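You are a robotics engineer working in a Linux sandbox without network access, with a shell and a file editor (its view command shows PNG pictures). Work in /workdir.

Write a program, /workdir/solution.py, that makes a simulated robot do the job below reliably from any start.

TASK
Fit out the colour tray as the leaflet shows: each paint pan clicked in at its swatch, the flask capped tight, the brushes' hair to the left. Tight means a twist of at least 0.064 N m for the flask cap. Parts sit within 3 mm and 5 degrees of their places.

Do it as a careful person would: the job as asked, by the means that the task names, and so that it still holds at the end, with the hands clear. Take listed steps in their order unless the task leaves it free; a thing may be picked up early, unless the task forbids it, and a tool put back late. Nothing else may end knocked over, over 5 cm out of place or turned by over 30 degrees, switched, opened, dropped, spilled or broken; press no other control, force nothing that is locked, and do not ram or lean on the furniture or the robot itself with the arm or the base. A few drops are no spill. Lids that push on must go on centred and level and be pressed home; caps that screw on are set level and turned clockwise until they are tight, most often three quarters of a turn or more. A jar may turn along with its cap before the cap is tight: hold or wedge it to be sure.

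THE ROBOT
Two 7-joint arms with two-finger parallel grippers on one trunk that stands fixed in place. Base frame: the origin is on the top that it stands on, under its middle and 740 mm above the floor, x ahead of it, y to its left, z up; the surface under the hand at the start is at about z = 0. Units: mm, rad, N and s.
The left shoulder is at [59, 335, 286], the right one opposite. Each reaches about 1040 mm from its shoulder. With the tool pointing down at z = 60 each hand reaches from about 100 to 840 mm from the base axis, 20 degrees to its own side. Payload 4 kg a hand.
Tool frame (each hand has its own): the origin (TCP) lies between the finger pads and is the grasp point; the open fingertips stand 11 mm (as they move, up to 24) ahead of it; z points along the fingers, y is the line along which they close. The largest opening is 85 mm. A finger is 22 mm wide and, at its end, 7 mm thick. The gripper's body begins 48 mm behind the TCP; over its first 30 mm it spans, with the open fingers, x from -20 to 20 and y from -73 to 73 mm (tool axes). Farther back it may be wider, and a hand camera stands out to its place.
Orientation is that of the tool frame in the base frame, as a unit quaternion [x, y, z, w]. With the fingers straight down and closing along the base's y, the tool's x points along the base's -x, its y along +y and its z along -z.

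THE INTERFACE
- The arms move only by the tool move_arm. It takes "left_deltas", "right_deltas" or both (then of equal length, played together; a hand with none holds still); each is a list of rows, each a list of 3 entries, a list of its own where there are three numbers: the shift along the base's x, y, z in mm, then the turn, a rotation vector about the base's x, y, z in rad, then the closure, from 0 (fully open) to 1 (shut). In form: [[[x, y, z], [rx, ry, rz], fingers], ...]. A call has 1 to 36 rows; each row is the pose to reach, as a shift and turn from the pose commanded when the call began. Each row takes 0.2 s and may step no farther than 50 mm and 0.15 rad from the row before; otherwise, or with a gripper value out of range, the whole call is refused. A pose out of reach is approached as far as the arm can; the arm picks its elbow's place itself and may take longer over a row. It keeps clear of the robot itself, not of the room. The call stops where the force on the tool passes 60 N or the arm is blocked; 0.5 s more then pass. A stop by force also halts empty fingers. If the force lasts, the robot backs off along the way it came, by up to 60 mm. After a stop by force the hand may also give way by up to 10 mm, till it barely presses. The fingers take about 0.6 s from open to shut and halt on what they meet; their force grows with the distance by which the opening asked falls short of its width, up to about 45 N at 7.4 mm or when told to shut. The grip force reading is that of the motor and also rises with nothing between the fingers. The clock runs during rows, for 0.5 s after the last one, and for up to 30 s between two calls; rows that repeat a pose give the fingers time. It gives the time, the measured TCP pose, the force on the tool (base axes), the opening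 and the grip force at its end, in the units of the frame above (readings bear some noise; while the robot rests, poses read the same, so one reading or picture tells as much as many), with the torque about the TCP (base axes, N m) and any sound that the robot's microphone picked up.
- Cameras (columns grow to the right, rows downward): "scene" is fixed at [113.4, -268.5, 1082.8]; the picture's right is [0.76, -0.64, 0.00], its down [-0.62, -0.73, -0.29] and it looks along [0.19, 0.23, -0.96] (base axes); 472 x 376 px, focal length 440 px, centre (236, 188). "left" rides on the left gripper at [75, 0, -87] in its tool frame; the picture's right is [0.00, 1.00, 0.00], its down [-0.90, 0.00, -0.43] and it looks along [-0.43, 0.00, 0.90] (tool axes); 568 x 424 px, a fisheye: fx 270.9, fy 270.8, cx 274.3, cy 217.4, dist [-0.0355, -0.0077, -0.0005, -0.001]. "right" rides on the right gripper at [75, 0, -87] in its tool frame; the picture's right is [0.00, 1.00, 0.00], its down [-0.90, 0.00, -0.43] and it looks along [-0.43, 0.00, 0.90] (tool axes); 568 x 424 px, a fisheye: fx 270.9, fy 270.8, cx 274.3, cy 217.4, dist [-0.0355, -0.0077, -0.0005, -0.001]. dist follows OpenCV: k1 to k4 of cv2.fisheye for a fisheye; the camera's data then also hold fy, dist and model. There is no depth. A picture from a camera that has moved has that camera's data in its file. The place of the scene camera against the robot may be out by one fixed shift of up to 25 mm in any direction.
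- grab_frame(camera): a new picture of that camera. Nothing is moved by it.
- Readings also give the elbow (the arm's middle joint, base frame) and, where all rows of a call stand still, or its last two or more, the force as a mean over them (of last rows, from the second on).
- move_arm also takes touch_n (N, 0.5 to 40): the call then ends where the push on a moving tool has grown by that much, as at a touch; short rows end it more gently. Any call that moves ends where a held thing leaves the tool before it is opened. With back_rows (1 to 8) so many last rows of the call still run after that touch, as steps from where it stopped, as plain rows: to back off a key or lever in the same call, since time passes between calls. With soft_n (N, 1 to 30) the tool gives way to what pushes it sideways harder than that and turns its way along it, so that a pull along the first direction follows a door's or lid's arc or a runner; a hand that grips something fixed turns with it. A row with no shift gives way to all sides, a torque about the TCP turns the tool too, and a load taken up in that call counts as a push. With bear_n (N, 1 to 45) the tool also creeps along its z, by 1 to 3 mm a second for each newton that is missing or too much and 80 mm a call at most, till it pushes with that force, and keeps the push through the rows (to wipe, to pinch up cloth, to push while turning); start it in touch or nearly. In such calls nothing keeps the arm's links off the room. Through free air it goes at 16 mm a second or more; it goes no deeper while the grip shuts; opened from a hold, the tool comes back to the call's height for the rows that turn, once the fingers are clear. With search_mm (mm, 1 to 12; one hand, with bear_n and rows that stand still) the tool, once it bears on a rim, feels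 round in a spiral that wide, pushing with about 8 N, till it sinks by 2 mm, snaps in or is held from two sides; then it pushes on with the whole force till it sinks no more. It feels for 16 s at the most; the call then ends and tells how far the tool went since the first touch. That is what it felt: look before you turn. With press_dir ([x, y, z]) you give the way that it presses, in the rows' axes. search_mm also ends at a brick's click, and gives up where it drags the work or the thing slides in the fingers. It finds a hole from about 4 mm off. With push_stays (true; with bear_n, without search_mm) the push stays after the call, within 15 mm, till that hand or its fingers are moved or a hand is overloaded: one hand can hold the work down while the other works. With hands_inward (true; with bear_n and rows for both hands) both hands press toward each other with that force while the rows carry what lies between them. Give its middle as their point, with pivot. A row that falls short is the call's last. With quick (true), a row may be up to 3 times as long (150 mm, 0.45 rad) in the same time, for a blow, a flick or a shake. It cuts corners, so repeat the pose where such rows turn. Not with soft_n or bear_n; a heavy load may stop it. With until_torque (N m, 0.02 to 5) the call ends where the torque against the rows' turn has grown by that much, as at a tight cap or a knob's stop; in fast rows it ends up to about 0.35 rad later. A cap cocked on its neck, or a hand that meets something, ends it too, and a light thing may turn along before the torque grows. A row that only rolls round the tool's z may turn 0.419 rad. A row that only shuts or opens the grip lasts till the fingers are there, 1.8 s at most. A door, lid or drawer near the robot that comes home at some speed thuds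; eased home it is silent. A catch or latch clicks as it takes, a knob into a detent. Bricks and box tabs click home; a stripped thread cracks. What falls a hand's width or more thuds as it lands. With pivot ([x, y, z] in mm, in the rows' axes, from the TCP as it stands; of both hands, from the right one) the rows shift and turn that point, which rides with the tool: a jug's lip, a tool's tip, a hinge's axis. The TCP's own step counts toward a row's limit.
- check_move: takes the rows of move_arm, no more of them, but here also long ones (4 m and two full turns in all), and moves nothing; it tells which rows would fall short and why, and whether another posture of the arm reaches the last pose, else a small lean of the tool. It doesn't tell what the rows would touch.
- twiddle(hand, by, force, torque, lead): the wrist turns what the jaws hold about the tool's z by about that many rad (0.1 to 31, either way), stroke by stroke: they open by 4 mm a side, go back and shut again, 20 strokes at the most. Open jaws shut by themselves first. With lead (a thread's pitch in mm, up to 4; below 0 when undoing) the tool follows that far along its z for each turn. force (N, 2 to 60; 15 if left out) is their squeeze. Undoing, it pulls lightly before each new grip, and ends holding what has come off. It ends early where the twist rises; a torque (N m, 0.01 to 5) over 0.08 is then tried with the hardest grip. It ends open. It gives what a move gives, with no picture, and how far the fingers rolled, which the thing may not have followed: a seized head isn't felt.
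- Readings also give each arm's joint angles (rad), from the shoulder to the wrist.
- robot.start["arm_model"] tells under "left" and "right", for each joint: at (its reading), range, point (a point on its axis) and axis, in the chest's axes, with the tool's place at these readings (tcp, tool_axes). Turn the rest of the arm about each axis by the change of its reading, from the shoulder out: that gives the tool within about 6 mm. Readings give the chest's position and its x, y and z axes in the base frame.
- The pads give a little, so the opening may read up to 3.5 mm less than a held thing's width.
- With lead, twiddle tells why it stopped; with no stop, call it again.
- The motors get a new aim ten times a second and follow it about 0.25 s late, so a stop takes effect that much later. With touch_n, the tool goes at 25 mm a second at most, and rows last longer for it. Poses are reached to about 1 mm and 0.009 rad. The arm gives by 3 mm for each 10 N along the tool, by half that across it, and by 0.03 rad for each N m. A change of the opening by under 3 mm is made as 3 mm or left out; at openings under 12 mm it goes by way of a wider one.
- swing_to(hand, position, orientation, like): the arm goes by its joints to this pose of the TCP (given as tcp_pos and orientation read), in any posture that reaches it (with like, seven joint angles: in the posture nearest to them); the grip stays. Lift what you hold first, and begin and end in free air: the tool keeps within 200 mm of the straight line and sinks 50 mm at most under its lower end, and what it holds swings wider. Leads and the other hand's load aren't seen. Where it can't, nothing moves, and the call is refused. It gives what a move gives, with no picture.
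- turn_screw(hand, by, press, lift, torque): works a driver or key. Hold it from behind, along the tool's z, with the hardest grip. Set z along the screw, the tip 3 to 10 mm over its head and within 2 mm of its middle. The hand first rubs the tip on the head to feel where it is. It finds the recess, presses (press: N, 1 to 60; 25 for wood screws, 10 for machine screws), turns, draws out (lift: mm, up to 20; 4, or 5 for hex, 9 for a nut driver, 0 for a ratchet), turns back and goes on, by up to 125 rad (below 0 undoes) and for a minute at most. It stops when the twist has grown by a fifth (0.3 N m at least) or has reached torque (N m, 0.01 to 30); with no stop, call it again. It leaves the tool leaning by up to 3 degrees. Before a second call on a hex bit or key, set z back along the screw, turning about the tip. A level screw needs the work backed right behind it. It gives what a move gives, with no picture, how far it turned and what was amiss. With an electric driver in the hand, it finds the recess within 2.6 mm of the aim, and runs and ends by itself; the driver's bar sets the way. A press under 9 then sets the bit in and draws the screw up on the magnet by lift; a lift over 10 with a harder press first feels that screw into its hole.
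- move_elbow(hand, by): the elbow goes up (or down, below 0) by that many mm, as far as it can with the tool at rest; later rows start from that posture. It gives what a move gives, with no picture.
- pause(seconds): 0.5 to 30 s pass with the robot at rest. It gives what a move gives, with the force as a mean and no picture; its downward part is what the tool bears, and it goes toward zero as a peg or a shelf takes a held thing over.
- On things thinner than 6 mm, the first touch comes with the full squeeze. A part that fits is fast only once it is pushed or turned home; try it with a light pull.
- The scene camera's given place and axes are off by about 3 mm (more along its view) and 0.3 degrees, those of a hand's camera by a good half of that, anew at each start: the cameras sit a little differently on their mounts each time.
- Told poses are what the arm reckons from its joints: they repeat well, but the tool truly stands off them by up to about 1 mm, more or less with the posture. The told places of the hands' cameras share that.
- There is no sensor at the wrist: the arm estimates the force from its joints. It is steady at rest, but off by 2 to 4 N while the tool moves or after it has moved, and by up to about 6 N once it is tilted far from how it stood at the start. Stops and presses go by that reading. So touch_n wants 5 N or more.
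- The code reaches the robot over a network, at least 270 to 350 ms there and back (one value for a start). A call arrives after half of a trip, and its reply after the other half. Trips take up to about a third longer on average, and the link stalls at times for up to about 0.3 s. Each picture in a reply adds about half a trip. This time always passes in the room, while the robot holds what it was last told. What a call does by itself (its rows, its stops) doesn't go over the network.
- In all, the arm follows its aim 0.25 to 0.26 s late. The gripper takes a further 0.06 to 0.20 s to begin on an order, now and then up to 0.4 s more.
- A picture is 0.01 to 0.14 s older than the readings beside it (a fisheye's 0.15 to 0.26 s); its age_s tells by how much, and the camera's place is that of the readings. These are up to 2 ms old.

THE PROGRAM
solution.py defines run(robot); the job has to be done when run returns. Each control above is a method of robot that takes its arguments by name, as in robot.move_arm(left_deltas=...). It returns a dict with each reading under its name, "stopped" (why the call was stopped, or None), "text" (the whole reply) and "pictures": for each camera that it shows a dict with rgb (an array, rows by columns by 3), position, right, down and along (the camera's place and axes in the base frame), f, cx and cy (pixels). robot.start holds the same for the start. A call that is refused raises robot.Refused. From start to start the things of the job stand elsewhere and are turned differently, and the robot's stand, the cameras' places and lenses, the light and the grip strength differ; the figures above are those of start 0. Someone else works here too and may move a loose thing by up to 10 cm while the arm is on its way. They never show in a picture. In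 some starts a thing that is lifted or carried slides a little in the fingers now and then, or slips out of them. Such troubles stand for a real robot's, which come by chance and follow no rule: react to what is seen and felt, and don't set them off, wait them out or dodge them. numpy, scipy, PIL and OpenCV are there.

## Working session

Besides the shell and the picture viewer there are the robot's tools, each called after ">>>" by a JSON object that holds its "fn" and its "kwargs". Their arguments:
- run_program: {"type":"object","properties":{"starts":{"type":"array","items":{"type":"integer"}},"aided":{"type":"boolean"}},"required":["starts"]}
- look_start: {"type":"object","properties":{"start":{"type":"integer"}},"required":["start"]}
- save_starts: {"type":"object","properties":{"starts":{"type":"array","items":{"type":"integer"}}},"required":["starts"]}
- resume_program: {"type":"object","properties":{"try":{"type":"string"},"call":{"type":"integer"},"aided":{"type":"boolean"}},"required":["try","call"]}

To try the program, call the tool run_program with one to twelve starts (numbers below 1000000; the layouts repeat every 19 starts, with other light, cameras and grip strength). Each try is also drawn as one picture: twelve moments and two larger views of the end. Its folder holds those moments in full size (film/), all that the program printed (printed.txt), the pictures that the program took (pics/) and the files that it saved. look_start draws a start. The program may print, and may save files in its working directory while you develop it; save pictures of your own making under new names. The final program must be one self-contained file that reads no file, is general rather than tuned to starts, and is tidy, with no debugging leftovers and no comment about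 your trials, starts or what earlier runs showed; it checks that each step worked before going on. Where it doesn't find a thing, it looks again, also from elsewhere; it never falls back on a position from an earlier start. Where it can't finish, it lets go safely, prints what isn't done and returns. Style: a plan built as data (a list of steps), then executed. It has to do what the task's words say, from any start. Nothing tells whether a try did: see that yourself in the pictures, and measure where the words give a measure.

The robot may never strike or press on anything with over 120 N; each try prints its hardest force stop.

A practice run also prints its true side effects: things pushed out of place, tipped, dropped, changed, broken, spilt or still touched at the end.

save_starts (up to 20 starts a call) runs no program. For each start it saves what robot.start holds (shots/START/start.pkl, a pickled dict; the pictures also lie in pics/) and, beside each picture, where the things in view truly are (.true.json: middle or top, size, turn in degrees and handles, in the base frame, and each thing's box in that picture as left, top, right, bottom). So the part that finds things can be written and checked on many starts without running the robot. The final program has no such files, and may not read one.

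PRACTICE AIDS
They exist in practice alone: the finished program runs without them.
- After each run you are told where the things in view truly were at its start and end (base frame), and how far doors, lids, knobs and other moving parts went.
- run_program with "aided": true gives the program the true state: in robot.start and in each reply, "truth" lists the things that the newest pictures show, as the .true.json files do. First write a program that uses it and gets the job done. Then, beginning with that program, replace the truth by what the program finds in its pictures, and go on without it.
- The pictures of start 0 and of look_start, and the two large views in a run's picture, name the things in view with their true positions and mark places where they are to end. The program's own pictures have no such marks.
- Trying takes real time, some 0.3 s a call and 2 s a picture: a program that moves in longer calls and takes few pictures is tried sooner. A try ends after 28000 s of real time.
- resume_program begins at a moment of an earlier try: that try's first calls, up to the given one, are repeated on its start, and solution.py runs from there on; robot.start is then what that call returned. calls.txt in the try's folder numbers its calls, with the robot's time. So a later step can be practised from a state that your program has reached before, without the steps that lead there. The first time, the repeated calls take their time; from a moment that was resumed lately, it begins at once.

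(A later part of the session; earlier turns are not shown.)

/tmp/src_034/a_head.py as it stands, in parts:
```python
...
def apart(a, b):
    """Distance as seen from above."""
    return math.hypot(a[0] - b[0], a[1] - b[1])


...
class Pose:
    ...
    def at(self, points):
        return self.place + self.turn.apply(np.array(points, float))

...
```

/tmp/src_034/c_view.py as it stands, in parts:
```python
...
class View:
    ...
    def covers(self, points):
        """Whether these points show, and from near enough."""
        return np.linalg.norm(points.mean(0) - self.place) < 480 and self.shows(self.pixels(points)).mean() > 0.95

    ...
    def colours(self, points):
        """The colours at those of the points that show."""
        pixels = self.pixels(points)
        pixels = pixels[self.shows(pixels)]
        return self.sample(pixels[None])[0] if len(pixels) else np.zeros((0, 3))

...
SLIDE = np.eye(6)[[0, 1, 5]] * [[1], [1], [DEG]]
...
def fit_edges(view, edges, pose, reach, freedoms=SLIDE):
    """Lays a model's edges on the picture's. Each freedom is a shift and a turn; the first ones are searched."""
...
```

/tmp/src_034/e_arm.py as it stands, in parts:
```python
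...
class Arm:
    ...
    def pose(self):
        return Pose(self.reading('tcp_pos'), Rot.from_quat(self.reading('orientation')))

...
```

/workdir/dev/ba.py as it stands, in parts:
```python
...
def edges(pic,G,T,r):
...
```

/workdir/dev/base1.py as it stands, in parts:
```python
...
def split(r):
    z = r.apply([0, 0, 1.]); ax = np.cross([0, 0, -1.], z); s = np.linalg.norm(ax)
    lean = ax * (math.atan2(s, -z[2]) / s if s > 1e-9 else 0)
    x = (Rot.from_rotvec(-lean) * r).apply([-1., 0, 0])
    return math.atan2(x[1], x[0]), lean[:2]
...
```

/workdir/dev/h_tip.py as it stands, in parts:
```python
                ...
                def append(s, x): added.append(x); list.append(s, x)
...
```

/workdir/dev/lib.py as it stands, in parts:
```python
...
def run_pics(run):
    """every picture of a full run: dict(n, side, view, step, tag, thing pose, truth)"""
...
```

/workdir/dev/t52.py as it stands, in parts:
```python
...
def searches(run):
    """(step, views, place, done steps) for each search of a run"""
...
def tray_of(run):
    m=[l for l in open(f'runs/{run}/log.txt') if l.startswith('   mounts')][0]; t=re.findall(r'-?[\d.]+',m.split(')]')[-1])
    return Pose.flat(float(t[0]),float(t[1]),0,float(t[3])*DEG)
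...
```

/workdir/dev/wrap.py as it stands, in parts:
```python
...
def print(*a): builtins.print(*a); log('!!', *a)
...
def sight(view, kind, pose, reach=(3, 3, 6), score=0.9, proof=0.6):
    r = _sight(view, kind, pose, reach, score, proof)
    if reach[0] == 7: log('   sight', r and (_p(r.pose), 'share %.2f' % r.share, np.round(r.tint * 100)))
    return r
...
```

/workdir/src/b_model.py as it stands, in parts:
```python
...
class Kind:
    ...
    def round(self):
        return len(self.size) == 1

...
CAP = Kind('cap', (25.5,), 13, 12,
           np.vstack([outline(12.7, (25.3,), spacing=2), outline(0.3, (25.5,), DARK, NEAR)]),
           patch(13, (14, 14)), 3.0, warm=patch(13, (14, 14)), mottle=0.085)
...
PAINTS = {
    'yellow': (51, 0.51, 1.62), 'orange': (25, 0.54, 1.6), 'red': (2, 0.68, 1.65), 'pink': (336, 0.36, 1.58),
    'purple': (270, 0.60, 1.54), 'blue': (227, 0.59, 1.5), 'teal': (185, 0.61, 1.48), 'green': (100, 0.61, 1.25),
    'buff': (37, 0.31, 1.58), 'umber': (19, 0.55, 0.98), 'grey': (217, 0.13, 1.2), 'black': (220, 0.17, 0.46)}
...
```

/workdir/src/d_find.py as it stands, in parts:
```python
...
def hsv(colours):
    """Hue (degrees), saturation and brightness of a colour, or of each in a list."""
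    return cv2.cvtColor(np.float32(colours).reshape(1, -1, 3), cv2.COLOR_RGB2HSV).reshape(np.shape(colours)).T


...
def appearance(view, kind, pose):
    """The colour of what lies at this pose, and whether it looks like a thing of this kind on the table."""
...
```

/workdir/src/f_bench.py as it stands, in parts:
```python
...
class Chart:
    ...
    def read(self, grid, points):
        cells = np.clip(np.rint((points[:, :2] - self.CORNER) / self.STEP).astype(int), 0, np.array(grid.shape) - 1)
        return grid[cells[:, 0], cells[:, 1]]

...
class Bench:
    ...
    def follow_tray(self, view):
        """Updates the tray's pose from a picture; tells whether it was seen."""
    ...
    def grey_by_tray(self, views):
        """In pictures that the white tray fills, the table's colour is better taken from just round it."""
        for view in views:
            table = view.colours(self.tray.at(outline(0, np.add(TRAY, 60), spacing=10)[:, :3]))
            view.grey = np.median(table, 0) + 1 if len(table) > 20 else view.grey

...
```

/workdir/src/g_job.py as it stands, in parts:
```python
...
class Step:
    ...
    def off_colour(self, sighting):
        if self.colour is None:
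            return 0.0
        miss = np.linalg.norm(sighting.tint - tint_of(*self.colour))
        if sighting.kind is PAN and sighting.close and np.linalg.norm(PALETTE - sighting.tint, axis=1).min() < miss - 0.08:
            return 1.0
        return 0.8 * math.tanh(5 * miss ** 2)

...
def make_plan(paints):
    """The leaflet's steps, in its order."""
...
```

```bash
cd /workdir && cat src/e_arm.py; cat dev/wrap.py; cat dev/t63.py; cat dev/lib.py; cat dev/endview.py
```

```text
# ---------------------------------------------------------------- the arms

DOWN = Rot.from_quat([0, 1, 0, 0])
UPPER_ARM, FOREARM, HAND = 420.8, 314.3, 309.5    # the last from the wrist to the TCP
LEAST_SPAN, MOST_SPAN = 238.0, 690.0              # from the shoulder to the wrist
OPEN = 85.0
CAMERA = (75, 0, -87)                             # in the tool's axes
NO_LOAD = np.zeros((0, 4))


class Mishap(Exception):
    """Something didn't go as it should; the message tells what."""


def tool_turn(yaw, lean):
    """Fingers down, closing across the yaw and leaning about that line (below 0: toward the camera)."""
    return about_z(yaw) * DOWN * Rot.from_rotvec([0, lean, 0])


def yaw_and_lean(turn):
    yaw = heading(turn.apply([0, 1.0, 0])) - math.pi / 2
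    return yaw, math.asin(-turn.apply(UP) @ unit(yaw))


def fingertips(opening):
    """How far the fingertips stand ahead of the TCP."""
    return math.sqrt(57 ** 2 - (opening / 2 - 6) ** 2) - 33.1


def hand_balls(pose, opening):
    """The fingers, knuckles, camera and wrist as rows of middle and radius."""
    tip, inner = fingertips(opening), opening / 2
    finger = [(x, inner + 3.5, tip - 3.5, 3.5) for x in (-7.5, 0, 7.5)]
    finger += [(x, inner + 6, tip - 18, 6) for x in (-5, 5)]
    finger += [(0, inner + 13, tip - 40, 13), (0, inner / 2 + 32, -58, 20)]
    body = [(75, 0, -100, 28), (45, 0, -120, 28), (0, 0, -100, 42)] + [(0, 0, z, 48) for z in (-160, -230, -HAND)]
    balls = np.array([(x, side * y, z, r) for x, y, z, r in finger for side in (-1, 1)] + body, float)
    return np.column_stack([pose.at(balls[:, :3]), balls[:, 3]])


def steps_along(path, stride=48):
    """Poses along a path (a function of 0 to 1), no farther apart than a row may step."""
    count = 1
    while True:
        poses = [path(k / count) for k in range(count + 1)]
        excess = max(max(np.linalg.norm(a.place - b.place) / stride, (a.turn * b.turn.inv()).magnitude() / 0.145)
                     for a, b in itertools.pairwise(poses))
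        if excess <= 1:
            return poses[1:]
        count = math.ceil(count * excess)


def line(start, goal):
    spin = (goal.turn * start.turn.inv()).as_rotvec()
    return steps_along(lambda t: start.moved(t * (goal.place - start.place), t * spin))


class Arm:
    def __init__(self, robot, side):
        self.robot, self.side = robot, side
        self.outward = 1 if side == 'left' else -1
        self.shoulder = np.array([60.0, 330.0 * self.outward, 286.0])
        self.reply = robot.start
        self.opening = OPEN          # as last asked for
        self.mount = np.zeros(6)     # how the camera sits against its told place
        self.clicked = False         # whether the last thing heard was a part snapping in
        self.load = NO_LOAD          # what it holds, as balls in the tool's axes

    def reading(self, name):
        return np.array(self.reply[f'{self.side}_{name}'], float)

    @property
    def pose(self):
        return Pose(self.reading('tcp_pos'), Rot.from_quat(self.reading('orientation')))

    @property
    def width(self):
        return float(self.reading('gripper_width'))

    def look(self):
        return View(self.robot.grab_frame(camera=self.side)['pictures'][self.side], self.width, self.mount)

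    def station(self, bearing, radius, height, roll, lean):
        """A pose given in degrees and mm about the shoulder, mirrored for the two arms."""
        bearing = -self.outward * bearing * DEG
        return Pose(self.shoulder * [1, 1, 0] + radius * unit(bearing) + height * UP,
                    tool_turn(bearing + self.outward * roll * DEG, lean * DEG))

    def wrist(self, pose):
        return pose.at([0, 0, -HAND]) - self.shoulder

    def polar(self, pose, roll_near=math.pi):
        """The wrist's radius and bearing from the shoulder, and the tool's height, roll from that bearing and lean."""
        wrist, (yaw, lean) = self.wrist(pose), yaw_and_lean(pose.turn)
        roll = roll_near + wrap(yaw - heading(wrist) - roll_near)
        return np.array([math.hypot(*wrist[:2]), heading(wrist), pose.place[2], roll, lean])

    def from_polar(self, polar):
        radius, bearing, height, roll, lean = polar
        rise, turn = height + HAND * math.cos(lean) - self.shoulder[2], tool_turn(bearing + roll, lean)
        radius = max(radius, math.sqrt(max(0.0, LEAST_SPAN ** 2 - rise ** 2)))
        return Pose(self.shoulder + radius * unit(bearing) + rise * UP + turn.apply(HAND * UP), turn)

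    def reaches(self, pose):
        """The last joint can't roll the camera through the side that faces the shoulder."""
        _, bearing, _, roll, _ = self.polar(pose)
        span = np.linalg.norm(self.wrist(pose))
        return LEAST_SPAN < span < MOST_SPAN and abs(roll - math.pi) < 163 * DEG and abs(bearing) < 160 * DEG

    def elbow(self, wrist):
        """Where the elbow stands when it is up; both from the shoulder."""
        span = min(np.linalg.norm(wrist), UPPER_ARM + FOREARM - 1)
        bend = math.acos((UPPER_ARM ** 2 + span ** 2 - FOREARM ** 2) / (2 * UPPER_ARM * span))
        rise = math.atan2(wrist[2], math.hypot(*wrist[:2])) + bend
        return UPPER_ARM * (math.cos(rise) * unit(heading(wrist)) + math.sin(rise) * UP)

    def stoop(self, pose):
        """How far the upper arm leans toward the hand. Near the upright it may spin."""
        wrist = self.wrist(pose)
        return math.asin(self.elbow(wrist) @ unit(heading(wrist)) / UPPER_ARM)

    def skew(self, pose):
        """How far the forearm must roll for the tool to lean sideways. The arm tends to swing its elbow instead."""
        wrist, ahead = self.wrist(pose), pose.turn.apply(UP)
        side = unit(heading(wrist) + math.pi / 2)
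        return math.atan2(ahead @ side, ahead @ np.cross(side, wrist - self.elbow(wrist)) / FOREARM)

    def other_balls(self, pose):
        """The load, and the forearm, which is thicker toward the elbow, whose place is less sure."""
        wrist = self.wrist(pose)
        forearm = self.elbow(wrist) - wrist
        load = [(*pose.at(ball[:3]), ball[3]) for ball in self.load]
        return np.array(load + [(*(self.shoulder + wrist + t * forearm), 48 + 25 * t) for t in (0.25, 0.5, 0.75, 1)])

    def ends(self, goal, height):
        """The polar places at that height over the tool and over the goal."""
        rolled = math.pi - self.outward * self.reading('joint angles')[6]
        return self.polar(raised(self.pose, height), rolled), self.polar(raised(goal, height))

    def detours(self, a, b):
        """Rows of polar places by which to go round something on the way from a to b."""
        radii = (a[0], b[0], max(240, min(a[0], b[0]) - 90), 240)
        bearings = (a[1], b[1], (a[1] + b[1]) / 2, -self.outward * 55 * DEG)
        rows = []
        for level, attitude in itertools.product((max(a[2], b[2]), max(a[2], b[2]) + 110), (a[3:], b[3:])):
            rows += [((radius, bearing, level, *attitude),) for radius in radii for bearing in bearings]
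            rows += [((radius, a[1], level, *attitude), (radius, b[1], level, *end[3:]))
                     for radius in radii[2:] for end in (a, b)]
        return [tuple(map(np.array, row)) for row in dict.fromkeys(rows) if self.reaches(self.from_polar(row[0]))]

    def route(self, goal, height, vias=()):
        """Straight up to the height, round the shoulder by way of those polar places, and straight down."""
        start, (a, b) = self.pose, self.ends(goal, height)
        stride = 30 if len(self.load) else 48
        poses = [raised(start, height)] * 2 if height > start.place[2] + 5 else []
        for p, q in itertools.pairwise([a, *vias, b]):
            poses += steps_along(lambda t: self.from_polar(p + t * (q - p)), stride)
        return poses + [raised(goal, height), goal, goal] if height > goal.place[2] + 5 else poses + [goal]

    def rows(self, poses):
        """The poses as the robot takes them; a turn of over half a circle keeps its way round."""
        here, spin, rows = self.pose, np.zeros(3), []
        for pose in poses:
            short = (pose.turn * here.turn.inv()).as_rotvec()
            long = short * (1 - 2 * math.pi / (np.linalg.norm(short) + 1e-9))
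            spin = min(short, long, key=lambda way: np.linalg.norm(way - spin))
            rows.append([list(pose.place - here.place), list(spin), 1 - self.opening / OPEN])
        return {f'{self.side}_deltas': rows}

    def can_follow(self, poses):
        poses = poses[::-1][::math.ceil(len(poses) / 36)][::-1]
        return 'fall short' not in self.robot.check_move(**self.rows(poses))['text']

    def move(self, poses, opening=None, **options):
        """Runs straight from pose to pose; returns why it was stopped, or None."""
        self.opening = self.opening if opening is None else opening
        poses = [pose for leg in itertools.pairwise([self.pose, *poses]) for pose in line(*leg)]
        for first in range(0, len(poses), 36):
            try:
                self.reply = self.robot.move_arm(**self.rows(poses[first:first + 36]), **options)
            except self.robot.Refused as refusal:
                raise Mishap(f'a move was refused: {refusal}') from None
            for sound in re.findall(r'\b(snap|pop)\b', self.reply['text']):
                self.clicked = sound == 'snap'
            if self.reply['stopped']:
                break
        return self.reply['stopped']

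    def rise(self, by):
        self.move([self.pose.moved(by * UP)])

    def let_go(self):
        here, self.load = self.pose, NO_LOAD
        self.move([here, here.moved(35 * UP)], min(OPEN, self.width + 11))

    def grip(self, opening):
        self.move([self.pose], opening)

    def travel(self, route, opening=None):
        """Runs through the poses; in stages, with an eye on the elbow, where the way is long or the skew changes."""
        def stage_of(k):
            return k // 24, int((self.skew(route[k]) - skew) / (18 * DEG))

        skew = self.skew(self.pose)
        for number, (_, stage) in enumerate(itertools.groupby(range(len(route)), stage_of)):
            if number:
                self.mind_elbow(inward=150, outward=40)
            if self.move([route[k] for k in stage], opening):
                break
        return self.reply['stopped']

    def follow(self, route, opening=None):
        """The same, but it raises a Mishap unless it arrives."""
        stopped = self.travel(route, opening)
        if stopped and 'left the tool' in stopped:
            raise Mishap('it slipped out of the fingers')
        miss = route[-1].inverse() * self.pose
        if stopped or np.linalg.norm(miss.place) > 6 or miss.turn.magnitude() > 0.06:
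            raise Mishap(f'the {self.side} hand did not arrive')

    @property
    def twisted(self):
        """Whether the upper arm has spun half round, as it may when it passes the upright."""
        return abs(self.reading('joint angles')[2]) > 95 * DEG

    def swing_to(self, pose):
        """Goes by the joints, into the posture in which the arm waits."""
        like = [0, 0.24, 0, 1.01, 0, 1.88, float(self.reading('joint angles')[6])]
        with contextlib.suppress(self.robot.Refused):
            self.reply = self.robot.swing_to(hand=self.side, position=list(pose.place),
                                             orientation=list(pose.turn.as_quat()), like=like)

    def mind_elbow(self, inward=230, outward=90):
        """Brings the elbow back up if it has drifted to one side."""
        aside = (self.reading('elbow') - self.shoulder) @ unit(heading(self.wrist(self.pose)) + math.pi / 2)
        if not -inward < aside * self.outward < outward:
            self.reply = self.robot.move_elbow(hand=self.side, by=150)




# ======== development logging
import builtins, time as _time, pickle as _pickle
_LOG = open('log.txt', 'w'); np.set_printoptions(precision=1, suppress=True, linewidth=250)
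def log(*a): builtins.print(*a, file=_LOG, flush=True)
def print(*a): builtins.print(*a); log('!!', *a)
_S = {'step': None, 'n': 0, 'rec': [], 'cap': 1800}
class _Robot:
    def __init__(s, r): s.r = r; s.start = r.start; s.Refused = r.Refused
    def __getattr__(s, name):
        def call(**kw):
            r = getattr(s.r, name)(**kw); _S['n'] += 1
            if r.get('time_s', 0) > _S['cap']: raise SystemError('time cap')
            side = next((k.split('_')[0] for k in kw if k.endswith('_deltas')), kw.get('hand', kw.get('camera')))
            if name == 'grab_frame':
                st = _S['step']; key = st.name.split()[0] if st and st.colour else st.kind.name if st else 'tray'
                tr = [(t['name'][:8], t['centre'], t['yaw'], t['tilt']) for t in r.get('truth', []) if key in t['name'] or 'tray' in t['name']]
                log(f"#{_S['n']} pic {side}", tr or ''); _S['pic'] = r['pictures'][side]; _S['truth'] = r.get('truth'); return r
            if name == 'check_move':
                if 'fall short' in r['text']: log(f"#{_S['n']} check", r['text'][:200])
                return r
            rows = kw.get(side + '_deltas', [])
            extra = [l[:160] for l in r['text'].split('\n') if not l.startswith(('left_', 'right_', 'chest', 'time_s', 'stopped')) and 'joints allow' not in l]
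            yl = np.degrees(yaw_and_lean(Rot.from_quat(r[side + '_orientation'])))
            log(f"#{_S['n']} {r['time_s']:.1f} {side[0]} {'' if name == 'move_arm' else name}{len(rows)}", {k: v for k, v in kw.items() if not k.endswith('_deltas')} or '', np.array(r[side + '_tcp_pos']), yl, 'w', r[side + '_gripper_width'], 'F', np.array(r[side + '_force']), 'Mz', r[side + '_moment'][2], (r['stopped'] or '')[:150].replace('the force on the tool changed by as much as was asked', 'touch').split('; the commanded')[0], extra or '', 'q', np.degrees(r[side + '_joint angles']).astype(int))
            return r
        return call
def _wrap(cls, name, before=None, after=None):
    f = getattr(cls, name)
    def g(self, *a, **k):
        m = before(self, *a) if before else None
        r = f(self, *a, **k)
        if after: after(self, r, m, *a)
        return r
    setattr(cls, name, g)
def _p(p): return '%s %.1f' % (p.place, p.yaw / DEG)
def _start(self, step): _S['step'] = step; log('==', step.name, 'cpu %.0f' % _time.process_time())
_wrap(Job, 'carry_out', _start)
_wrap(Job, 'choose', after=lambda s, r, m, step, thing, *a: log('   take', _p(thing.pose), thing.kind.size, 'q%.2f%s' % (thing.quality, 'R' * thing.rough), thing.support, s.arm.side, 'w', r[0].width, 'lean %.0f' % (r[0].lean / DEG), 'direct' if r[1] else 'staged'))
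_wrap(Bench, 'take_in', after=lambda s, r, m, v: log('   things', '; '.join('%s %d,%d q%d/%d%s' % (k.name[:7], *t.pose.place[:2], 100 * t.quality, t.support, '?' if t.doubtful else '') for k, t in s.things().items()), 'MISSING', [k.name for k in s.plan if not k.done and k not in s.things()]))
def _seat(f):
    def g(arm, goal):
        r = f(arm, goal); log('   seat', r, 'above %.1f' % (_S['above'])); return r
    return g
lay_in, click_in, screw_on = map(_seat, (lay_in, click_in, screw_on))
_twist = twist_held
def twist_held(arm):
    r = _twist(arm); log('   twist %.3f' % r); return r
_wrap(Job, 'survey', after=lambda s, r, m: log('   mounts', [a.mount for a in s.arms], _p(s.bench.tray)))
def _ch(s, view, step):
    _S['rec'].append(dict(n=_S['n'], pic=_S['pic'], truth=_S['truth'], step=step.name, kind=step.kind.name, mount=s.arm.mount, width=s.arm.width, hw=s.hold.width, tool=(s.arm.pose.place, s.arm.pose.turn.as_quat()), held=(s.held.place, s.held.turn.as_quat()), tray=(s.bench.tray.place, s.bench.tray.yaw)))
    return s.held
_wrap(Job, 'check_held', _ch, lambda s, r, m, view, step: log('   held', m.place, '->', s.held.place, 'part at', _p(s.arm.pose * s.held), 'tray', _p(s.bench.tray)))
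_wrap(Bench, 'likeliest_fallen', after=lambda s, r, m, step, views, place, proof: log('   fallen', len(views), 'views at', place, r and (_p(r.pose), r.kind.size, r.kind.height, '%.2f' % r.score, 'tilt %.0f' % math.degrees(math.acos(min(1, r.pose.turn.apply(UP)[2]))))))
def _rec(self, step, place): log('!! %s: %s' % (step.name, step.fault)); builtins.print(step.name + ':', step.fault)
_wrap(Job, 'recover', _rec)
def _route(s, r, m, goal, height, vias=()):
    if len(vias): log('   vias', [np.round(v * [1, 1 / DEG, 1, 1 / DEG, 1 / DEG]) for v in vias])
_wrap(Arm, 'route', after=_route)
_refit = refit_tray
def refit_tray(view, pose, filled):
    f = _refit(view, pose, filled); _S['fit'] = f; return f
_wrap(Bench, 'follow_tray', after=lambda s, r, m, v: log('   tray', r, _S['fit'] and 'share %.2f seen %.2f dz %.1f' % (_S['fit'].share, _S['fit'].seen, _S['fit'].pose.place[2])))
_sight = sight
def sight(view, kind, pose, reach=(3, 3, 6), score=0.9, proof=0.6):
    r = _sight(view, kind, pose, reach, score, proof)
    if reach[0] == 7: log('   sight', r and (_p(r.pose), 'share %.2f' % r.share, np.round(r.tint * 100)))
    return r
_run = run
def run(robot):
    try: _run(_Robot(robot))
    except SystemError: print('time cap')
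    finally: _pickle.dump(_S['rec'], open('held.pkl', 'wb')); log('cpu %.0f' % _time.process_time())
_above = above
def above(arm, goal):
    _S['above'] = _above(arm, goal); return _S['above']

_wrap(Job, 'inspect', lambda s: log('== inspect cpu %.0f' % _time.process_time()), lambda s, r, m: [log('!! %s: LEFT' % k.name) for k in s.bench.plan if k.fault == 'it has left its place'])
def _sits(s, r, m, step, views):
    kind, home = step.kind, s.home(step)
    found = [_sight(view, kind, home, (2, 2, 2)) for view in views if view.covers(home.at(kind.edges[:, :3]))]
    ok = sum(one is not None and step.off_colour(one) < 0.6 for one in found)
    if ok < len(found) or ok < 3: log('   sits', step.name, ok, len(found))
_wrap(Bench, 'sits', after=_sits)
exec(open('dev/t52.py').read().split("if __name__")[0])
R={}
for run in sys.argv[1:]:
    B=Bench(); B.tray=tray_of(run); B.plan=make_plan(list(PAINTS)); last=None
    for name,views,place,done,n in searches(run):
        if apart(place,B.tray.place)>260: continue
        for s in B.plan: s.done=s.name in done
        if not B.follow_tray(views[0]): continue
        if (name,len(done))==last and 'brush' not in name: continue
        last=name,len(done)
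        for view in views:
            table = view.colours(B.tray.at(outline(0, np.add(TRAY, 60), spacing=10)[:, :3]))
            view.grey = np.median(table, 0) + 1 if len(table) > 20 else view.grey
        for s in B.plan:
            pose=B.home(s).moved(.1*UP)
            if apart(pose.place,place)>190 or s.name==name or (s.kind is CAP and 'flask' not in done): continue
            vs=[v for v in views if v.covers(pose.at(s.kind.edges[:,:3]))]
            if len(vs)<3: continue
            fits=[fit_edges(v,s.kind.edges,pose,np.array([2,2.]),SLIDE[:2]) for v in vs]
            ap=[appearance(v,s.kind,f.pose) for v,f in zip(vs,fits)]
            oc=np.median([s.off_colour(Sighting(s.kind,pose,t,1,0)) if t is not None else 1 for t,l in ap])
            R.setdefault((s.name if s.name[:5] in('umber','black','grey ') else s.kind.name,s.done),[]).append((np.median([f.share for f in fits]),np.mean([l for t,l in ap]),oc,run[-4:],n))
pickle.dump(R,open('/tmp/R%s.pkl'%sys.argv[1],'wb'))
import sys,time,os; sys.path.insert(0,'/workdir')
from tools import *
for f in sorted(glob.glob('/workdir/src/[a-z]_*.py')): exec(compile(open(f).read(),f,'exec'))
np.set_printoptions(precision=2,suppress=True,linewidth=200)
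def survey(n):
    d=sorted(glob.glob(f'/workdir/runs/00[678]_start{n}'))[-1]
    ps=[p for p in sorted(glob.glob(d+'/pics/*.png'),key=lambda p:int(os.path.basename(p).split('_')[0])) if 'scene' not in p]
    vs=[View(loadpic(p),85,np.zeros(6)) for p in ps]
    for v,p in zip(vs,ps): v.path=p
    return vs
def truth(n): return json.load(open(f'/workdir/shots/{n}/pics/000_scene.true.json'))['things']
def calibrated(n):
    vs=survey(n); pl,yaw=pickle.load(open('/workdir/v/trays.pkl','rb'))[n]; out={}
    for side in ('left','right'):
        mine=[v for v in vs if side in v.path]; fs=[(v,refit_tray(v,Pose.flat(pl[0],pl[1],0,yaw),())) for v in mine]; fs=[(v,f) for v,f in fs if f and f.share>.85]
        m,tray=calibrate(*zip(*fs)); out[side]=(m,tray,0)
        for v in mine: v.set_mount(m)
    return vs,out
KINDS=[PAN,ERASER,TILE,CUP,FLASK,CAP]
KN={k.name:k for k in KINDS+[BRUSH]}
def sightings(n):
    rows,pl,yaw=pickle.load(open(f'/workdir/v/s{n}.pkl','rb'))
    return [Sighting(KN[k],Pose.flat(*p,y),t,q,d) for k,p,y,t,q,d in rows],Pose.flat(*pl,yaw)

def views_of(n):
    vs=survey(n); m=pickle.load(open('/workdir/v/mounts.pkl','rb'))[n]
    for v in vs: v.set_mount(m['left' if 'left' in v.path else 'right'])
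    pl,yaw=pickle.load(open('/workdir/v/trays.pkl','rb'))[n]
    return vs,Pose.flat(pl[0],pl[1],0,yaw)

import re
def run_pics(run):
    """every picture of a full run: dict(n, side, view, step, tag, thing pose, truth)"""
    d='/workdir/runs/'+run; L=open(d+'/log.txt').read().split('\n'); ps=[p for p in sorted(glob.glob(d+'/pics/*.png'),key=lambda p:int(os.path.basename(p).split('_')[0])) if not os.path.basename(p).startswith('000')]
    m=[l for l in L if l.startswith('   mounts')][0]; ms=[np.array(eval(x)) for x in re.findall(r'array\((\[[^]]*\])\)',m)]
    out=[]; step=None; w={'r':85,'l':85}; take=None; tray=None
    for i,l in enumerate(L):
        if l.startswith('== '): step=l[3:].split(' cpu')[0]
        if l.startswith('   take'): t=re.findall(r'-?[\d.]+',l); take=Pose.flat(*map(float,t[:3]),float(t[3])*DEG)
        g=re.match(r'#\d+ [\d.]+ ([lr]) .* w ([\d.]+) F',l)
        if g: w[g[1]]=float(g[2])
        g=re.match(r'#(\d+) pic (\w+) ?(.*)',l)
        if g:
            side=g[2]; v=View(loadpic(ps[len(out)]),w[side[0]],ms[side=='left']); v.path=ps[len(out)]
            tag='pick' if L[i+1].startswith('   sight') else 'held' if L[i+2].startswith('   held') else 'look'
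            out.append(dict(run=run,n=int(g[1]),side=side,view=v,step=step,tag=tag,take=take,truth=[dict(zip(('name','centre','yaw','tilt'),t)) for t in (eval(g[3]) if g[3] else []) if 'colour' not in t[0]],next=L[i+1:i+3]))
    return out
def kind_of(step): return next(s.kind for s in make_plan(list(PAINTS)) if s.name==step)
def crop(view,pose,kind,half=70,z=3,draw=True):
    c=view.pixels(pose.at([0,0,kind.height])); im=view.picture['rgb'][:,:,::-1]
    M=np.array([[z,0,z*(half-c[0])],[0,z,z*(half-c[1])]],float); o=cv2.warpAffine(np.ascontiguousarray(im),M,(2*half*z,2*half*z),flags=cv2.INTER_CUBIC)
    if draw:
        for p in view.pixels(pose.at(kind.edges[:,:3])): cv2.circle(o,tuple(np.rint((p-c+half)*z).astype(int)),1,(255,0,255),-1)
    return o
# dev/endview.py RUNPREFIX...: for each run the last hand picture of the tray from above + the film's last frame
exec(open('dev/lib.py').read())
rows=[]
for pat in sys.argv[1:]:
  for d in sorted(glob.glob('runs/'+pat+'*')):
    ps=[p for p in sorted(glob.glob(d+'/pics/*.png'),key=lambda p:int(os.path.basename(p).split('_')[0])) if 'scene' not in p]
    filled=list(WELLS); best=None
    for p in ps[::-1][:5]:
        v=View(loadpic(p),12,np.zeros(6)); f=find_tray(v,filled)
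        if f and (best is None or f.seen*f.share>best[0]): best=(f.seen*f.share,v,f)
    _,v,f=best; x,y=np.meshgrid(np.arange(-165,165,.8),np.arange(100,-100,-.8))
    P=Pose.flat(*f.pose.place[:2],0,f.pose.yaw).at(np.dstack([x,y,0*x+25]).reshape(-1,3)).reshape(*x.shape,3)
    a=v.sample(v.pixels(P)).clip(0,255).astype(np.uint8)[...,::-1].copy()
    fr=cv2.imread(sorted(glob.glob(d+'/film/*.png'))[-1])
    hs=cv2.cvtColor(fr,cv2.COLOR_BGR2HSV); m=((hs[...,1]>130)&(hs[...,2]>150)&(hs[...,0]>40)&(hs[...,0]<150)).astype(np.float32)
    _,_,_,(cx,cy)=cv2.minMaxLoc(cv2.GaussianBlur(m,(0,0),20))
    b=cv2.resize(cv2.getRectSubPix(fr,(170,170),(cx+15,cy)),(250,250),interpolation=cv2.INTER_CUBIC)
    o=np.hstack([a,b]); cv2.putText(o,d.split('start')[1],(3,14),0,.5,(0,255,0),2); rows.append(o)
if len(rows)%2: rows.append(rows[0]*0)
cv2.imwrite('v/a.png',np.vstack([np.hstack(rows[k:k+2]) for k in range(0,len(rows),2)]))
```

```bash
cd /workdir && python dev/endview.py 036 && python dev/sum.py 036 | cut -c260-1200; awk '/== inspect/,0' runs/036_start2044/log.txt | grep -v "check\|vias" | cut -c1-200 | head -30
```

```text
k 20s l 1.3 | eraser 24s l S 0.2 | mixing tile 40s r S -0.2 | back cup 18s r 0.2 | front cup 33s r>-16 r 0.4 | flask 24s l -0.3 | flask cap 85s l>-16 l T0.260 3.0 | red brush 17s l -0.6 | blue brush 17s l -0.4 | inspect 28s | cpu 46
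tool  q [  82    !#163 it slipped out of the fingers! look l !#185 from near, this is another one! look r !#208 from near, this is another one! look r S 4.7 | grey 57s r !#242 it is not where it was seen! look F l S 4.8 | black 20s l S 3.4 | eraser 31s l S -0.1 | mixing tile 60s r>-16 r S 0.3 | back cup 19s r 0.5 | front cup 20s r 0.0 | flask 35s r>-8 r 0.4 | flask cap 82s l T0.380 3.3 | red brush 20s l -0.4 | blue brush 25s r -0.5 | inspect 20s | cpu 60
r 1.0 | eraser 25s r S -0.0 | mixing tile 52s r>0 l 0.0 | back cup 49s l>-30 r S -1.4 | front cup 15s r 0.1 | flask 34s l S 0.5 | flask cap 89s l>-23 l T0.280 3.2 | red brush 16s l -0.4 | blue brush 16s l -0.8 | inspect 22s | cpu 50
| eraser 37s l S 0.2 | mixing tile 28s r slid#203[ 2.6 -0.1 27.8] 0.1 | back cup 40s r !#208 it is not where it was seen! look F r 0.2 | front cup 18s r 0.3 | flask 24s l -0.0 | flask cap 75s r T0.290 3.6 | red brush 19s r -0.9 | blue brush 19s r -0.9 | inspect 17s !#311 LEFT! | mixing tile 401s look F- look F- look F- look F- look F- look F- look F- look F- look look look look look look look look look look look look look look look look look look look look look look look look look look | inspect 25s !#565 mixing tile (it was not found)! | cpu 196
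53 the held thing left the tool  q [ 60  30 !#153 it slipped out of the fingers! look F l>-16 look F r S 5.9 | umber 136s r STOP#219 the held thing left the tool  q [  85    !#219 it slipped out of the fingers! look F r>0 r>36 look F r S 4.5 | grey 42s r>-16 r S 3.7 | black 17s r 0.9 | eraser 20s r -0.3 | mixing tile 100s r>-42 l STOP#366 the held thing left the tool  q [ 40  24 !#366 it slipped out of the fingers! look F l 0.2 | back cup 28s r 0.1 | front cup 55s r>0 l 0.1 | flask 32s look r 0.1 | flask cap 97s r>-30 r T0.400 3.5 | red brush 16s r -0.8 | blue brush 16s r -0.7 | inspect 18s | cpu 121
S 4.4 | eraser 56s r>-8 r S 0.0 | mixing tile 27s r S 0.0 | back cup 16s r -0.1 | front cup 16s r -0.0 | flask 20s r 0.1 | flask cap 71s l T0.330 3.2 | red brush 16s l -0.4 | blue brush 16s l -0.6 | inspect 25s | cpu 39
S 4.9 | black 18s r S 3.8 | eraser 29s r S -0.0 | mixing tile 27s look r 0.0 | back cup 15s r -0.4 | front cup 16s r -0.2 | flask 52s l !#239 it is not where it was seen! look F r 0.1 | flask cap 82s l T0.460 3.1 | red brush 16s l -0.7 | blue brush 17s l -0.5 | inspect 21s | cpu 41
.0 | eraser 90s r STOP#192 the held thing left the tool  q [ 17  22 !#192 it slipped out of the fingers! look F r>0 look F r slid#241[-1.   2.2 30.6] -0.0 | mixing tile 23s r slid#251[ 2.7  0.6 28.5] 0.6 | back cup 36s r>-30 r 0.1 | front cup 21s r -0.1 | flask 17s r -0.1 | flask cap 83s r>-23 r T0.130 3.4 | red brush 16s r -0.7 | blue brush 16s r -0.8 | inspect 17s | cpu 57
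== inspect cpu 42
#296 592.8 r 6  [189.3 -16.9 168.3] [-179.2    3.6] w 85.1 F [-0.3  0.9  1.1] Mz -0.17   q [ 88  14  21 119  -2  45 -64]
#297 pic right 
#299 595.3 r 3  [228.1  39.6 184.4] [-179.1   -8.4] w 85.1 F [-1.4  1.8  0.8] Mz -0.12   q [ 72  24  18 101 -16  61 -46]
#300 pic right 
#302 598.5 r 7  [152.9  -8.7 168.4] [-134.     3.9] w 85.1 F [1.5 2.2 1.2] Mz -0.15   q [ 82  12   8 121   0  42 -28]
#303 pic right 
#305 601.3 r 4  [150.7 -38.2 159.9] [-163.9   12.1] w 85.1 F [1.1 2.6 1.3] Mz -0.19   q [109   9  29 130  10  35 -72]
#306 602.8 r 3  [154.5 -73.9 154.8] [-179.2   16.5] w 85.1 F [0.6 2.3 1. ] Mz -0.12   q [125  10  42 134  16  36 -95]
#307 pic right 
#309 605.0 r 2  [165.3 -59.  165.9] [-191.7    8.2] w 85.1 F [0.  1.  2.7] Mz -0.32   q [113  10  42 128   1  42 -84]
#310 606.7 r 3  [204.8 -28.3 181.5] [-211.7   -4.9] w 85.1 F [ 1.7  1.  -0.7] Mz -0.01   q [ 94  15  42 118 -19  52 -72]
#311 608.3 r 3  [248.4  -9.3 193. ] [-224.   -13.1] w 85.1 F [ 0.8 -1.5  0.7] Mz -0.17   q [ 83  19  44 113 -31  58 -65]
#312 pic right 
   tray True share 0.97 seen 0.81 dz -0.0
   sits eraser 2 5
   sits mixing tile 0 1
   sits back cup 1 1
   sits front cup 2 2
   sits flask 4 5
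   sits flask cap 4 5
!! mixing tile: LEFT
== mixing tile cpu 44
#314 612.1 r 2  [285.6 -21.8 136.9] [-224.    -1.7] w 85.1 F [0.3 2.3 0.1] Mz 0.03   q [ 85  27  45 114 -28  49 -67]
#315 613.4 r 2  [302.9 -28.  108.3] [-224.1    4. ] w 85.1 F [ 0.3  1.8 -0.1] Mz -0.17   q [ 86  32  45 115 -27  44 -69]
#316 pic right 
#318 615.8 r 3  [347.8  16.8 108.2] [-224.1    3.8] w 85.1 F [0.1 0.9 1.8] Mz -0.07   q [ 81  38  44 102 -29  51 -68]
#319 pic right 
#321 618.1 r 2  [305.    6.2 109.9] [-224.2   15.3] w 85.1 F [-0.5  2.3  0.1] Mz -0.21   q [ 98  40  52 107 -21  49 -83]
#322 619.8 r 4  [281.5  -5.2  92. ] [-224.1   21.4] w 85.1 F [-0.2  0.1  0. ] Mz -0.19   q [105  44  54 110 -19  47 -89]
```

View /workdir/v/a.png

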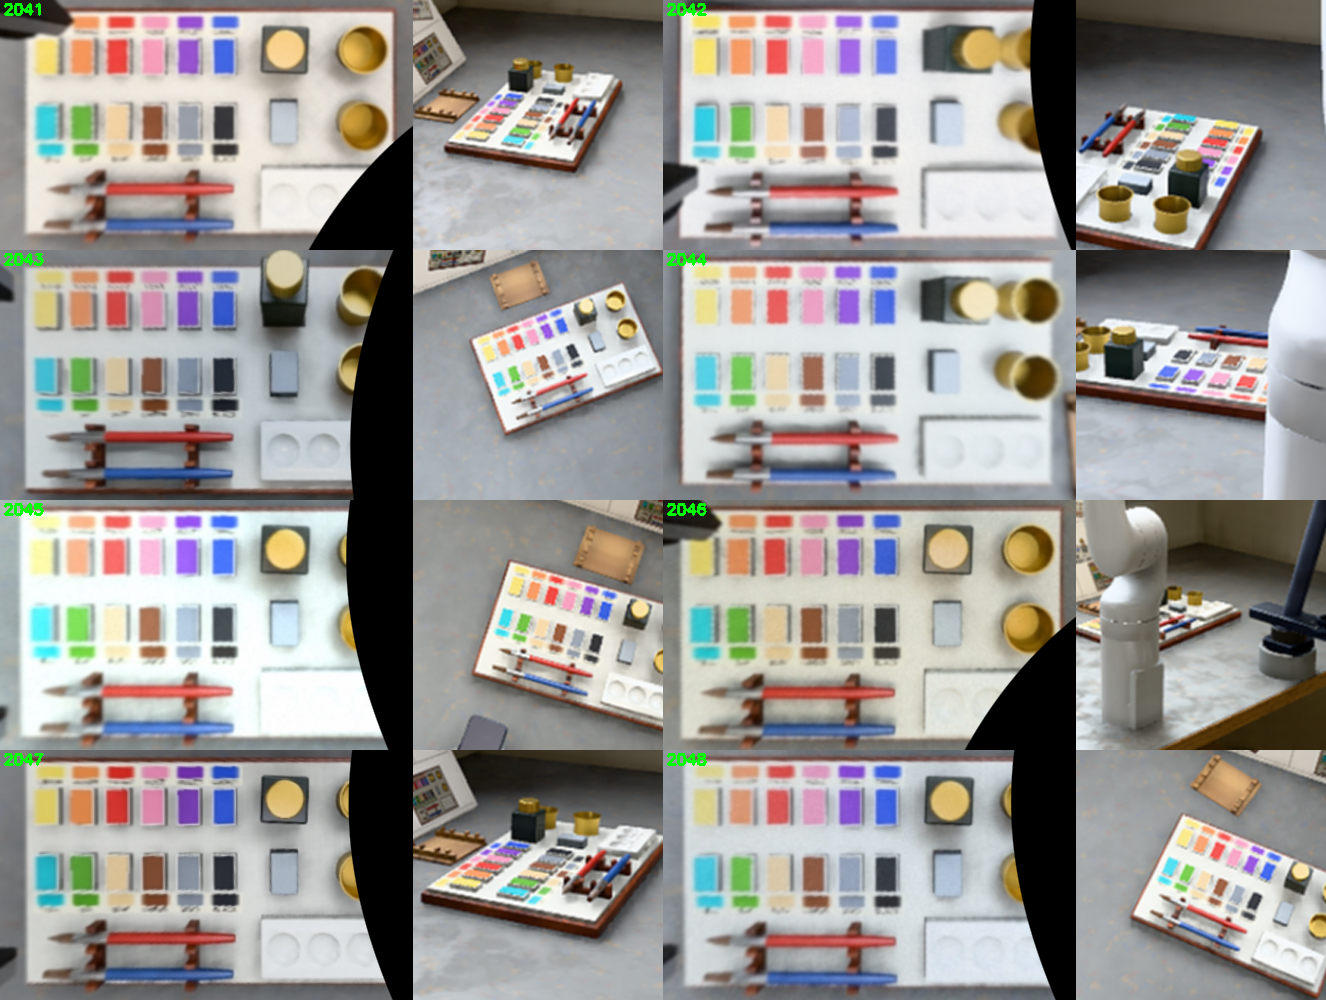

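```bash
cd /workdir && cat > dev/t64.py <<'EOF'
exec(open('dev/lib.py').read())
# why seated parts are not recognised in the inspection pictures
for d in sorted(glob.glob('runs/036_*')):
    run=os.path.basename(d); P=[p for p in run_pics(run)]
    i0=[k for k,p in enumerate(P) if p['step']=='inspect'][0]; P=P[i0:i0+(15 if '2044' in run else 5)]
    views=[p['view'] for p in P]
    B=Bench(); B.plan=make_plan(list(PAINTS))
    for s in B.plan: s.done=True
    any(map(B.follow_tray,views)); B.grey_by_tray(views)
    for s in B.plan[12:18]:
        kind,home=s.kind,B.home(s); out=[]
        for v in views:
            if not v.covers(home.at(kind.edges[:,:3])): continue
            fr=SLIDE[:2] if kind.round else SLIDE
            f=fit_edges(v,kind.edges,home,np.array([2.]*len(fr)),fr); t,l=appearance(v,kind,f.pose)
            face=v.colours(f.pose.at(kind.face)); c=np.median(face,0); h,sa,b=hsv(c/(v.grey+1)); m=np.linalg.norm(face-c,axis=1).mean()/(np.linalg.norm(c)+20)
            out.append('%.2f%s'%(f.share,'+' if l else '-(s%.2f b%.2f m%.2f)'%(sa,b,m)))
        if any('-' in o or float(o[:4])<.4 for o in out): print(run[-4:],s.name,' '.join(out))
EOF
timeout 500 python dev/t64.py
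```

```text
2041 flask 0.46-(s0.05 b1.02 m0.34) 0.44+ 0.34-(s0.03 b1.17 m0.26) 0.43-(s0.09 b1.01 m0.36) 0.59+
2041 flask cap 0.73-(s0.23 b1.69 m0.01) 0.80+ 0.88-(s0.13 b1.49 m0.00) 0.82-(s0.20 b1.70 m0.00) 1.00+
2042 flask 0.46+ 0.46+ 0.59+ 0.46+ 0.35+
2043 flask 0.41-(s0.04 b0.98 m0.39) 0.47+ 0.37-(s0.03 b1.16 m0.33) 0.44-(s0.12 b1.02 m0.36) 0.59+
2043 flask cap 0.73-(s0.28 b1.81 m0.01) 0.73+ 0.86-(s0.25 b1.78 m0.00) 0.88-(s0.25 b1.80 m0.00) 0.90+
2044 eraser 0.87+ 0.85-(s0.04 b1.28 m0.01) 0.90-(s0.03 b1.29 m0.00) 0.75+ 0.90-(s0.05 b1.21 m0.00) 0.87+ 0.85+ 0.65-(s0.07 b1.27 m0.01) 0.73+ 0.90-(s0.06 b1.30 m0.00) 0.92+
2044 mixing tile 0.66-(s0.09 b1.37 m0.01) 0.65+ 0.50+ 0.50-(s0.05 b1.33 m0.00) 0.45+ 0.53-(s0.05 b1.34 m0.00) 0.43-(s0.05 b1.48 m0.00)
2044 back cup 0.56+ 0.42+ 0.48+ 0.42+ 0.30+ 0.36+ 0.49+ 0.30+
2044 front cup 0.49+ 0.61+ 0.61+ 0.41+ 0.27+ 0.30+ 0.50+ 0.61+ 0.48+ 0.38+
2044 flask 0.46+ 0.59+ 0.46-(s0.12 b1.06 m0.21) 0.43+ 0.44+ 0.32+ 0.35+
2044 flask cap 0.69+ 1.00+ 0.84-(s0.19 b1.39 m0.00) 0.69+ 0.88+ 0.69+ 0.80+
2045 eraser 0.85+ 0.83+ 0.75+ 0.56-(s0.11 b1.29 m0.01) 0.75+
2045 flask 0.46-(s0.04 b1.06 m0.29) 0.46+ 0.38-(s0.01 b1.14 m0.27) 0.38-(s0.08 b1.00 m0.29) 0.59+
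2045 flask cap 0.64-(s0.19 b1.58 m0.01) 0.77+ 0.83-(s0.18 b1.57 m0.01) 0.88-(s0.10 b1.38 m0.00) 1.00+
2046 flask 0.47-(s0.03 b1.03 m0.31) 0.47+ 0.40-(s0.02 b1.14 m0.29) 0.43-(s0.13 b0.91 m0.40) 0.59+
2046 flask cap 0.72-(s0.20 b1.64 m0.01) 0.80+ 0.87-(s0.19 b1.62 m0.01) 0.92-(s0.18 b1.61 m0.01) 0.95+
2047 flask 0.49-(s0.04 b1.01 m0.38) 0.51+ 0.35-(s0.01 b1.17 m0.32) 0.41-(s0.14 b1.00 m0.38) 0.59+
2047 flask cap 0.71-(s0.27 b1.89 m0.01) 0.86+ 0.88-(s0.23 b1.84 m0.00) 0.88-(s0.25 b1.84 m0.00) 0.95+
2048 flask 0.47-(s0.06 b1.00 m0.34) 0.44+ 0.32-(s0.04 b1.05 m0.35) 0.44-(s0.08 b1.04 m0.27) 0.59+
2048 flask cap 0.78-(s0.25 b1.70 m0.01) 0.76+ 0.86-(s0.22 b1.66 m0.01) 0.94-(s0.21 b1.61 m0.01) 1.00+
```

```bash
cd /workdir && cat dev/t52.py | head -40; ls runs | awk -F_ '{print $1}' | sort | uniq -c | tail -14 | tr '\n' ' '; ls /tmp/R*.pkl
```

```text
exec(open('dev/lib.py').read())
cv2.setNumThreads(1)
def searches(run):
    """(step, views, place, done steps) for each search of a run"""
    P=run_pics(run); L=open(f'runs/{run}/log.txt').read().split('\n'); out=[]; ns=[]; done=[]; step=None; seat=False
    for l in L:
        g=re.match(r'#(\d+) pic',l)
        if g: ns.append(int(g[1]))
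        if l.startswith('== '): step=l[3:].split(' cpu')[0]
        if l.startswith('   seat True'): done.append(step)
        g=re.match(r'   fallen (\d+) views at \[([^]]*)\]',l)
        if g: out.append((step,[p['view'] for p in P if p['n'] in ns[-int(g[1]):]],np.array(g[2].split(),float),list(done),ns[-1]))
    return out
def tray_of(run):
    m=[l for l in open(f'runs/{run}/log.txt') if l.startswith('   mounts')][0]; t=re.findall(r'-?[\d.]+',m.split(')]')[-1])
    return Pose.flat(float(t[0]),float(t[1]),0,float(t[3])*DEG)
if __name__=='__main__':
  R={}
  for run in sys.argv[1:]:
    B=Bench(); B.tray=tray_of(run); B.plan=make_plan(list(PAINTS)); last=None
    for name,views,place,done,n in searches(run):
        if name==last or apart(place,B.tray.place)>220: continue
        last=name
        for s in B.plan: s.done=s.name in done
        if not B.follow_tray(views[0]): continue
        for view in views:
            table = view.colours(B.tray.at(outline(0, np.add(TRAY, 60), spacing=10)[:, :3]))
            view.grey = np.median(table, 0) + 1 if len(table) > 20 else view.grey
        for s in B.plan:
            pose=B.home(s).moved(UP)
            if apart(pose.place,place)>110 or s.name==name or (s.kind is CAP and 'flask' not in done): continue
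            fs=[sight(v,s.kind,pose,(2,2,4)) for v in views]
            sh=[f.share if f else 0 for f,v in zip(fs,views) if f or v.covers(pose.at(s.kind.edges[:,:3]))]
            oc=[s.off_colour(f) for f in fs if f]
            if sh: R.setdefault((s.name if s.name[:5] in('umber','black','grey ') else s.kind.name,s.done),[]).append((np.mean(sh),np.median(oc) if oc else -1))
  for k in sorted(R): print(k,' '.join('%d/%d'%(100*a,100*b) for a,b in R[k][:22]))
      2 020       2 021       1 025       2 026       1 027       2 028       6 029       6 030       8 031       4 032       2 033       8 034       6 035       8 036 /tmp/R033_start2025.pkl
/tmp/R033_start2027.pkl
```

```bash
cd /workdir && cat > dev/t65.py <<'EOF'
exec(open('dev/t52.py').read().split("if __name__")[0])
R={}
for run in sys.argv[2:]:
  try:
    B=Bench(); B.tray=tray_of(run); B.plan=make_plan(list(PAINTS)); last=None
    for name,views,place,done,n in searches(run):
        if apart(place,B.tray.place)>260: continue
        for s in B.plan: s.done=s.name in done
        if (name,len(done),round(place[0]/40),round(place[1]/40))==last: continue
        if not B.follow_tray(views[0]): continue
        last=name,len(done),round(place[0]/40),round(place[1]/40)
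        B.grey_by_tray(views)
        for s in B.plan:
            pose=B.home(s)
            if s.name==name or (s.kind is CAP and 'flask' not in done): continue
            vs=[v for v in views if v.covers(pose.at(s.kind.edges[:,:3]))]
            if len(vs)<3: continue
            fr=SLIDE[:2] if s.kind.round else SLIDE
            fits=[fit_edges(v,s.kind.edges,pose,np.array([2.]*len(fr)),fr) for v in vs]
            ss=[sight(v,s.kind,pose,(2,2,2)) for v in vs]
            ok=[o is not None and s.off_colour(o)<.6 for o in ss]
            R.setdefault((s.name if s.name[:5] in('umber','black','grey ') else s.kind.name,s.done),[]).append((sum(ok),len(ok),np.median([f.share for f in fits]),apart(pose.place,place),run[-4:],n))
  except Exception as e: print(run,repr(e))
pickle.dump(R,open('/tmp/S%s.pkl'%sys.argv[1],'wb'))
EOF
(timeout 560 python dev/t65.py a $(ls runs | grep "^02[5-9]\|^03[01]") > /tmp/a.txt 2>&1 &) ; timeout 560 python dev/t65.py b $(ls runs | grep "^03[2-6]"); sleep 5; cat /tmp/a.txt; ls /tmp/S*.pkl
```

```text
025_start29 IndexError('list index out of range')
027_start1057 IndexError('list index out of range')
/tmp/Sa.pkl
/tmp/Sb.pkl
```

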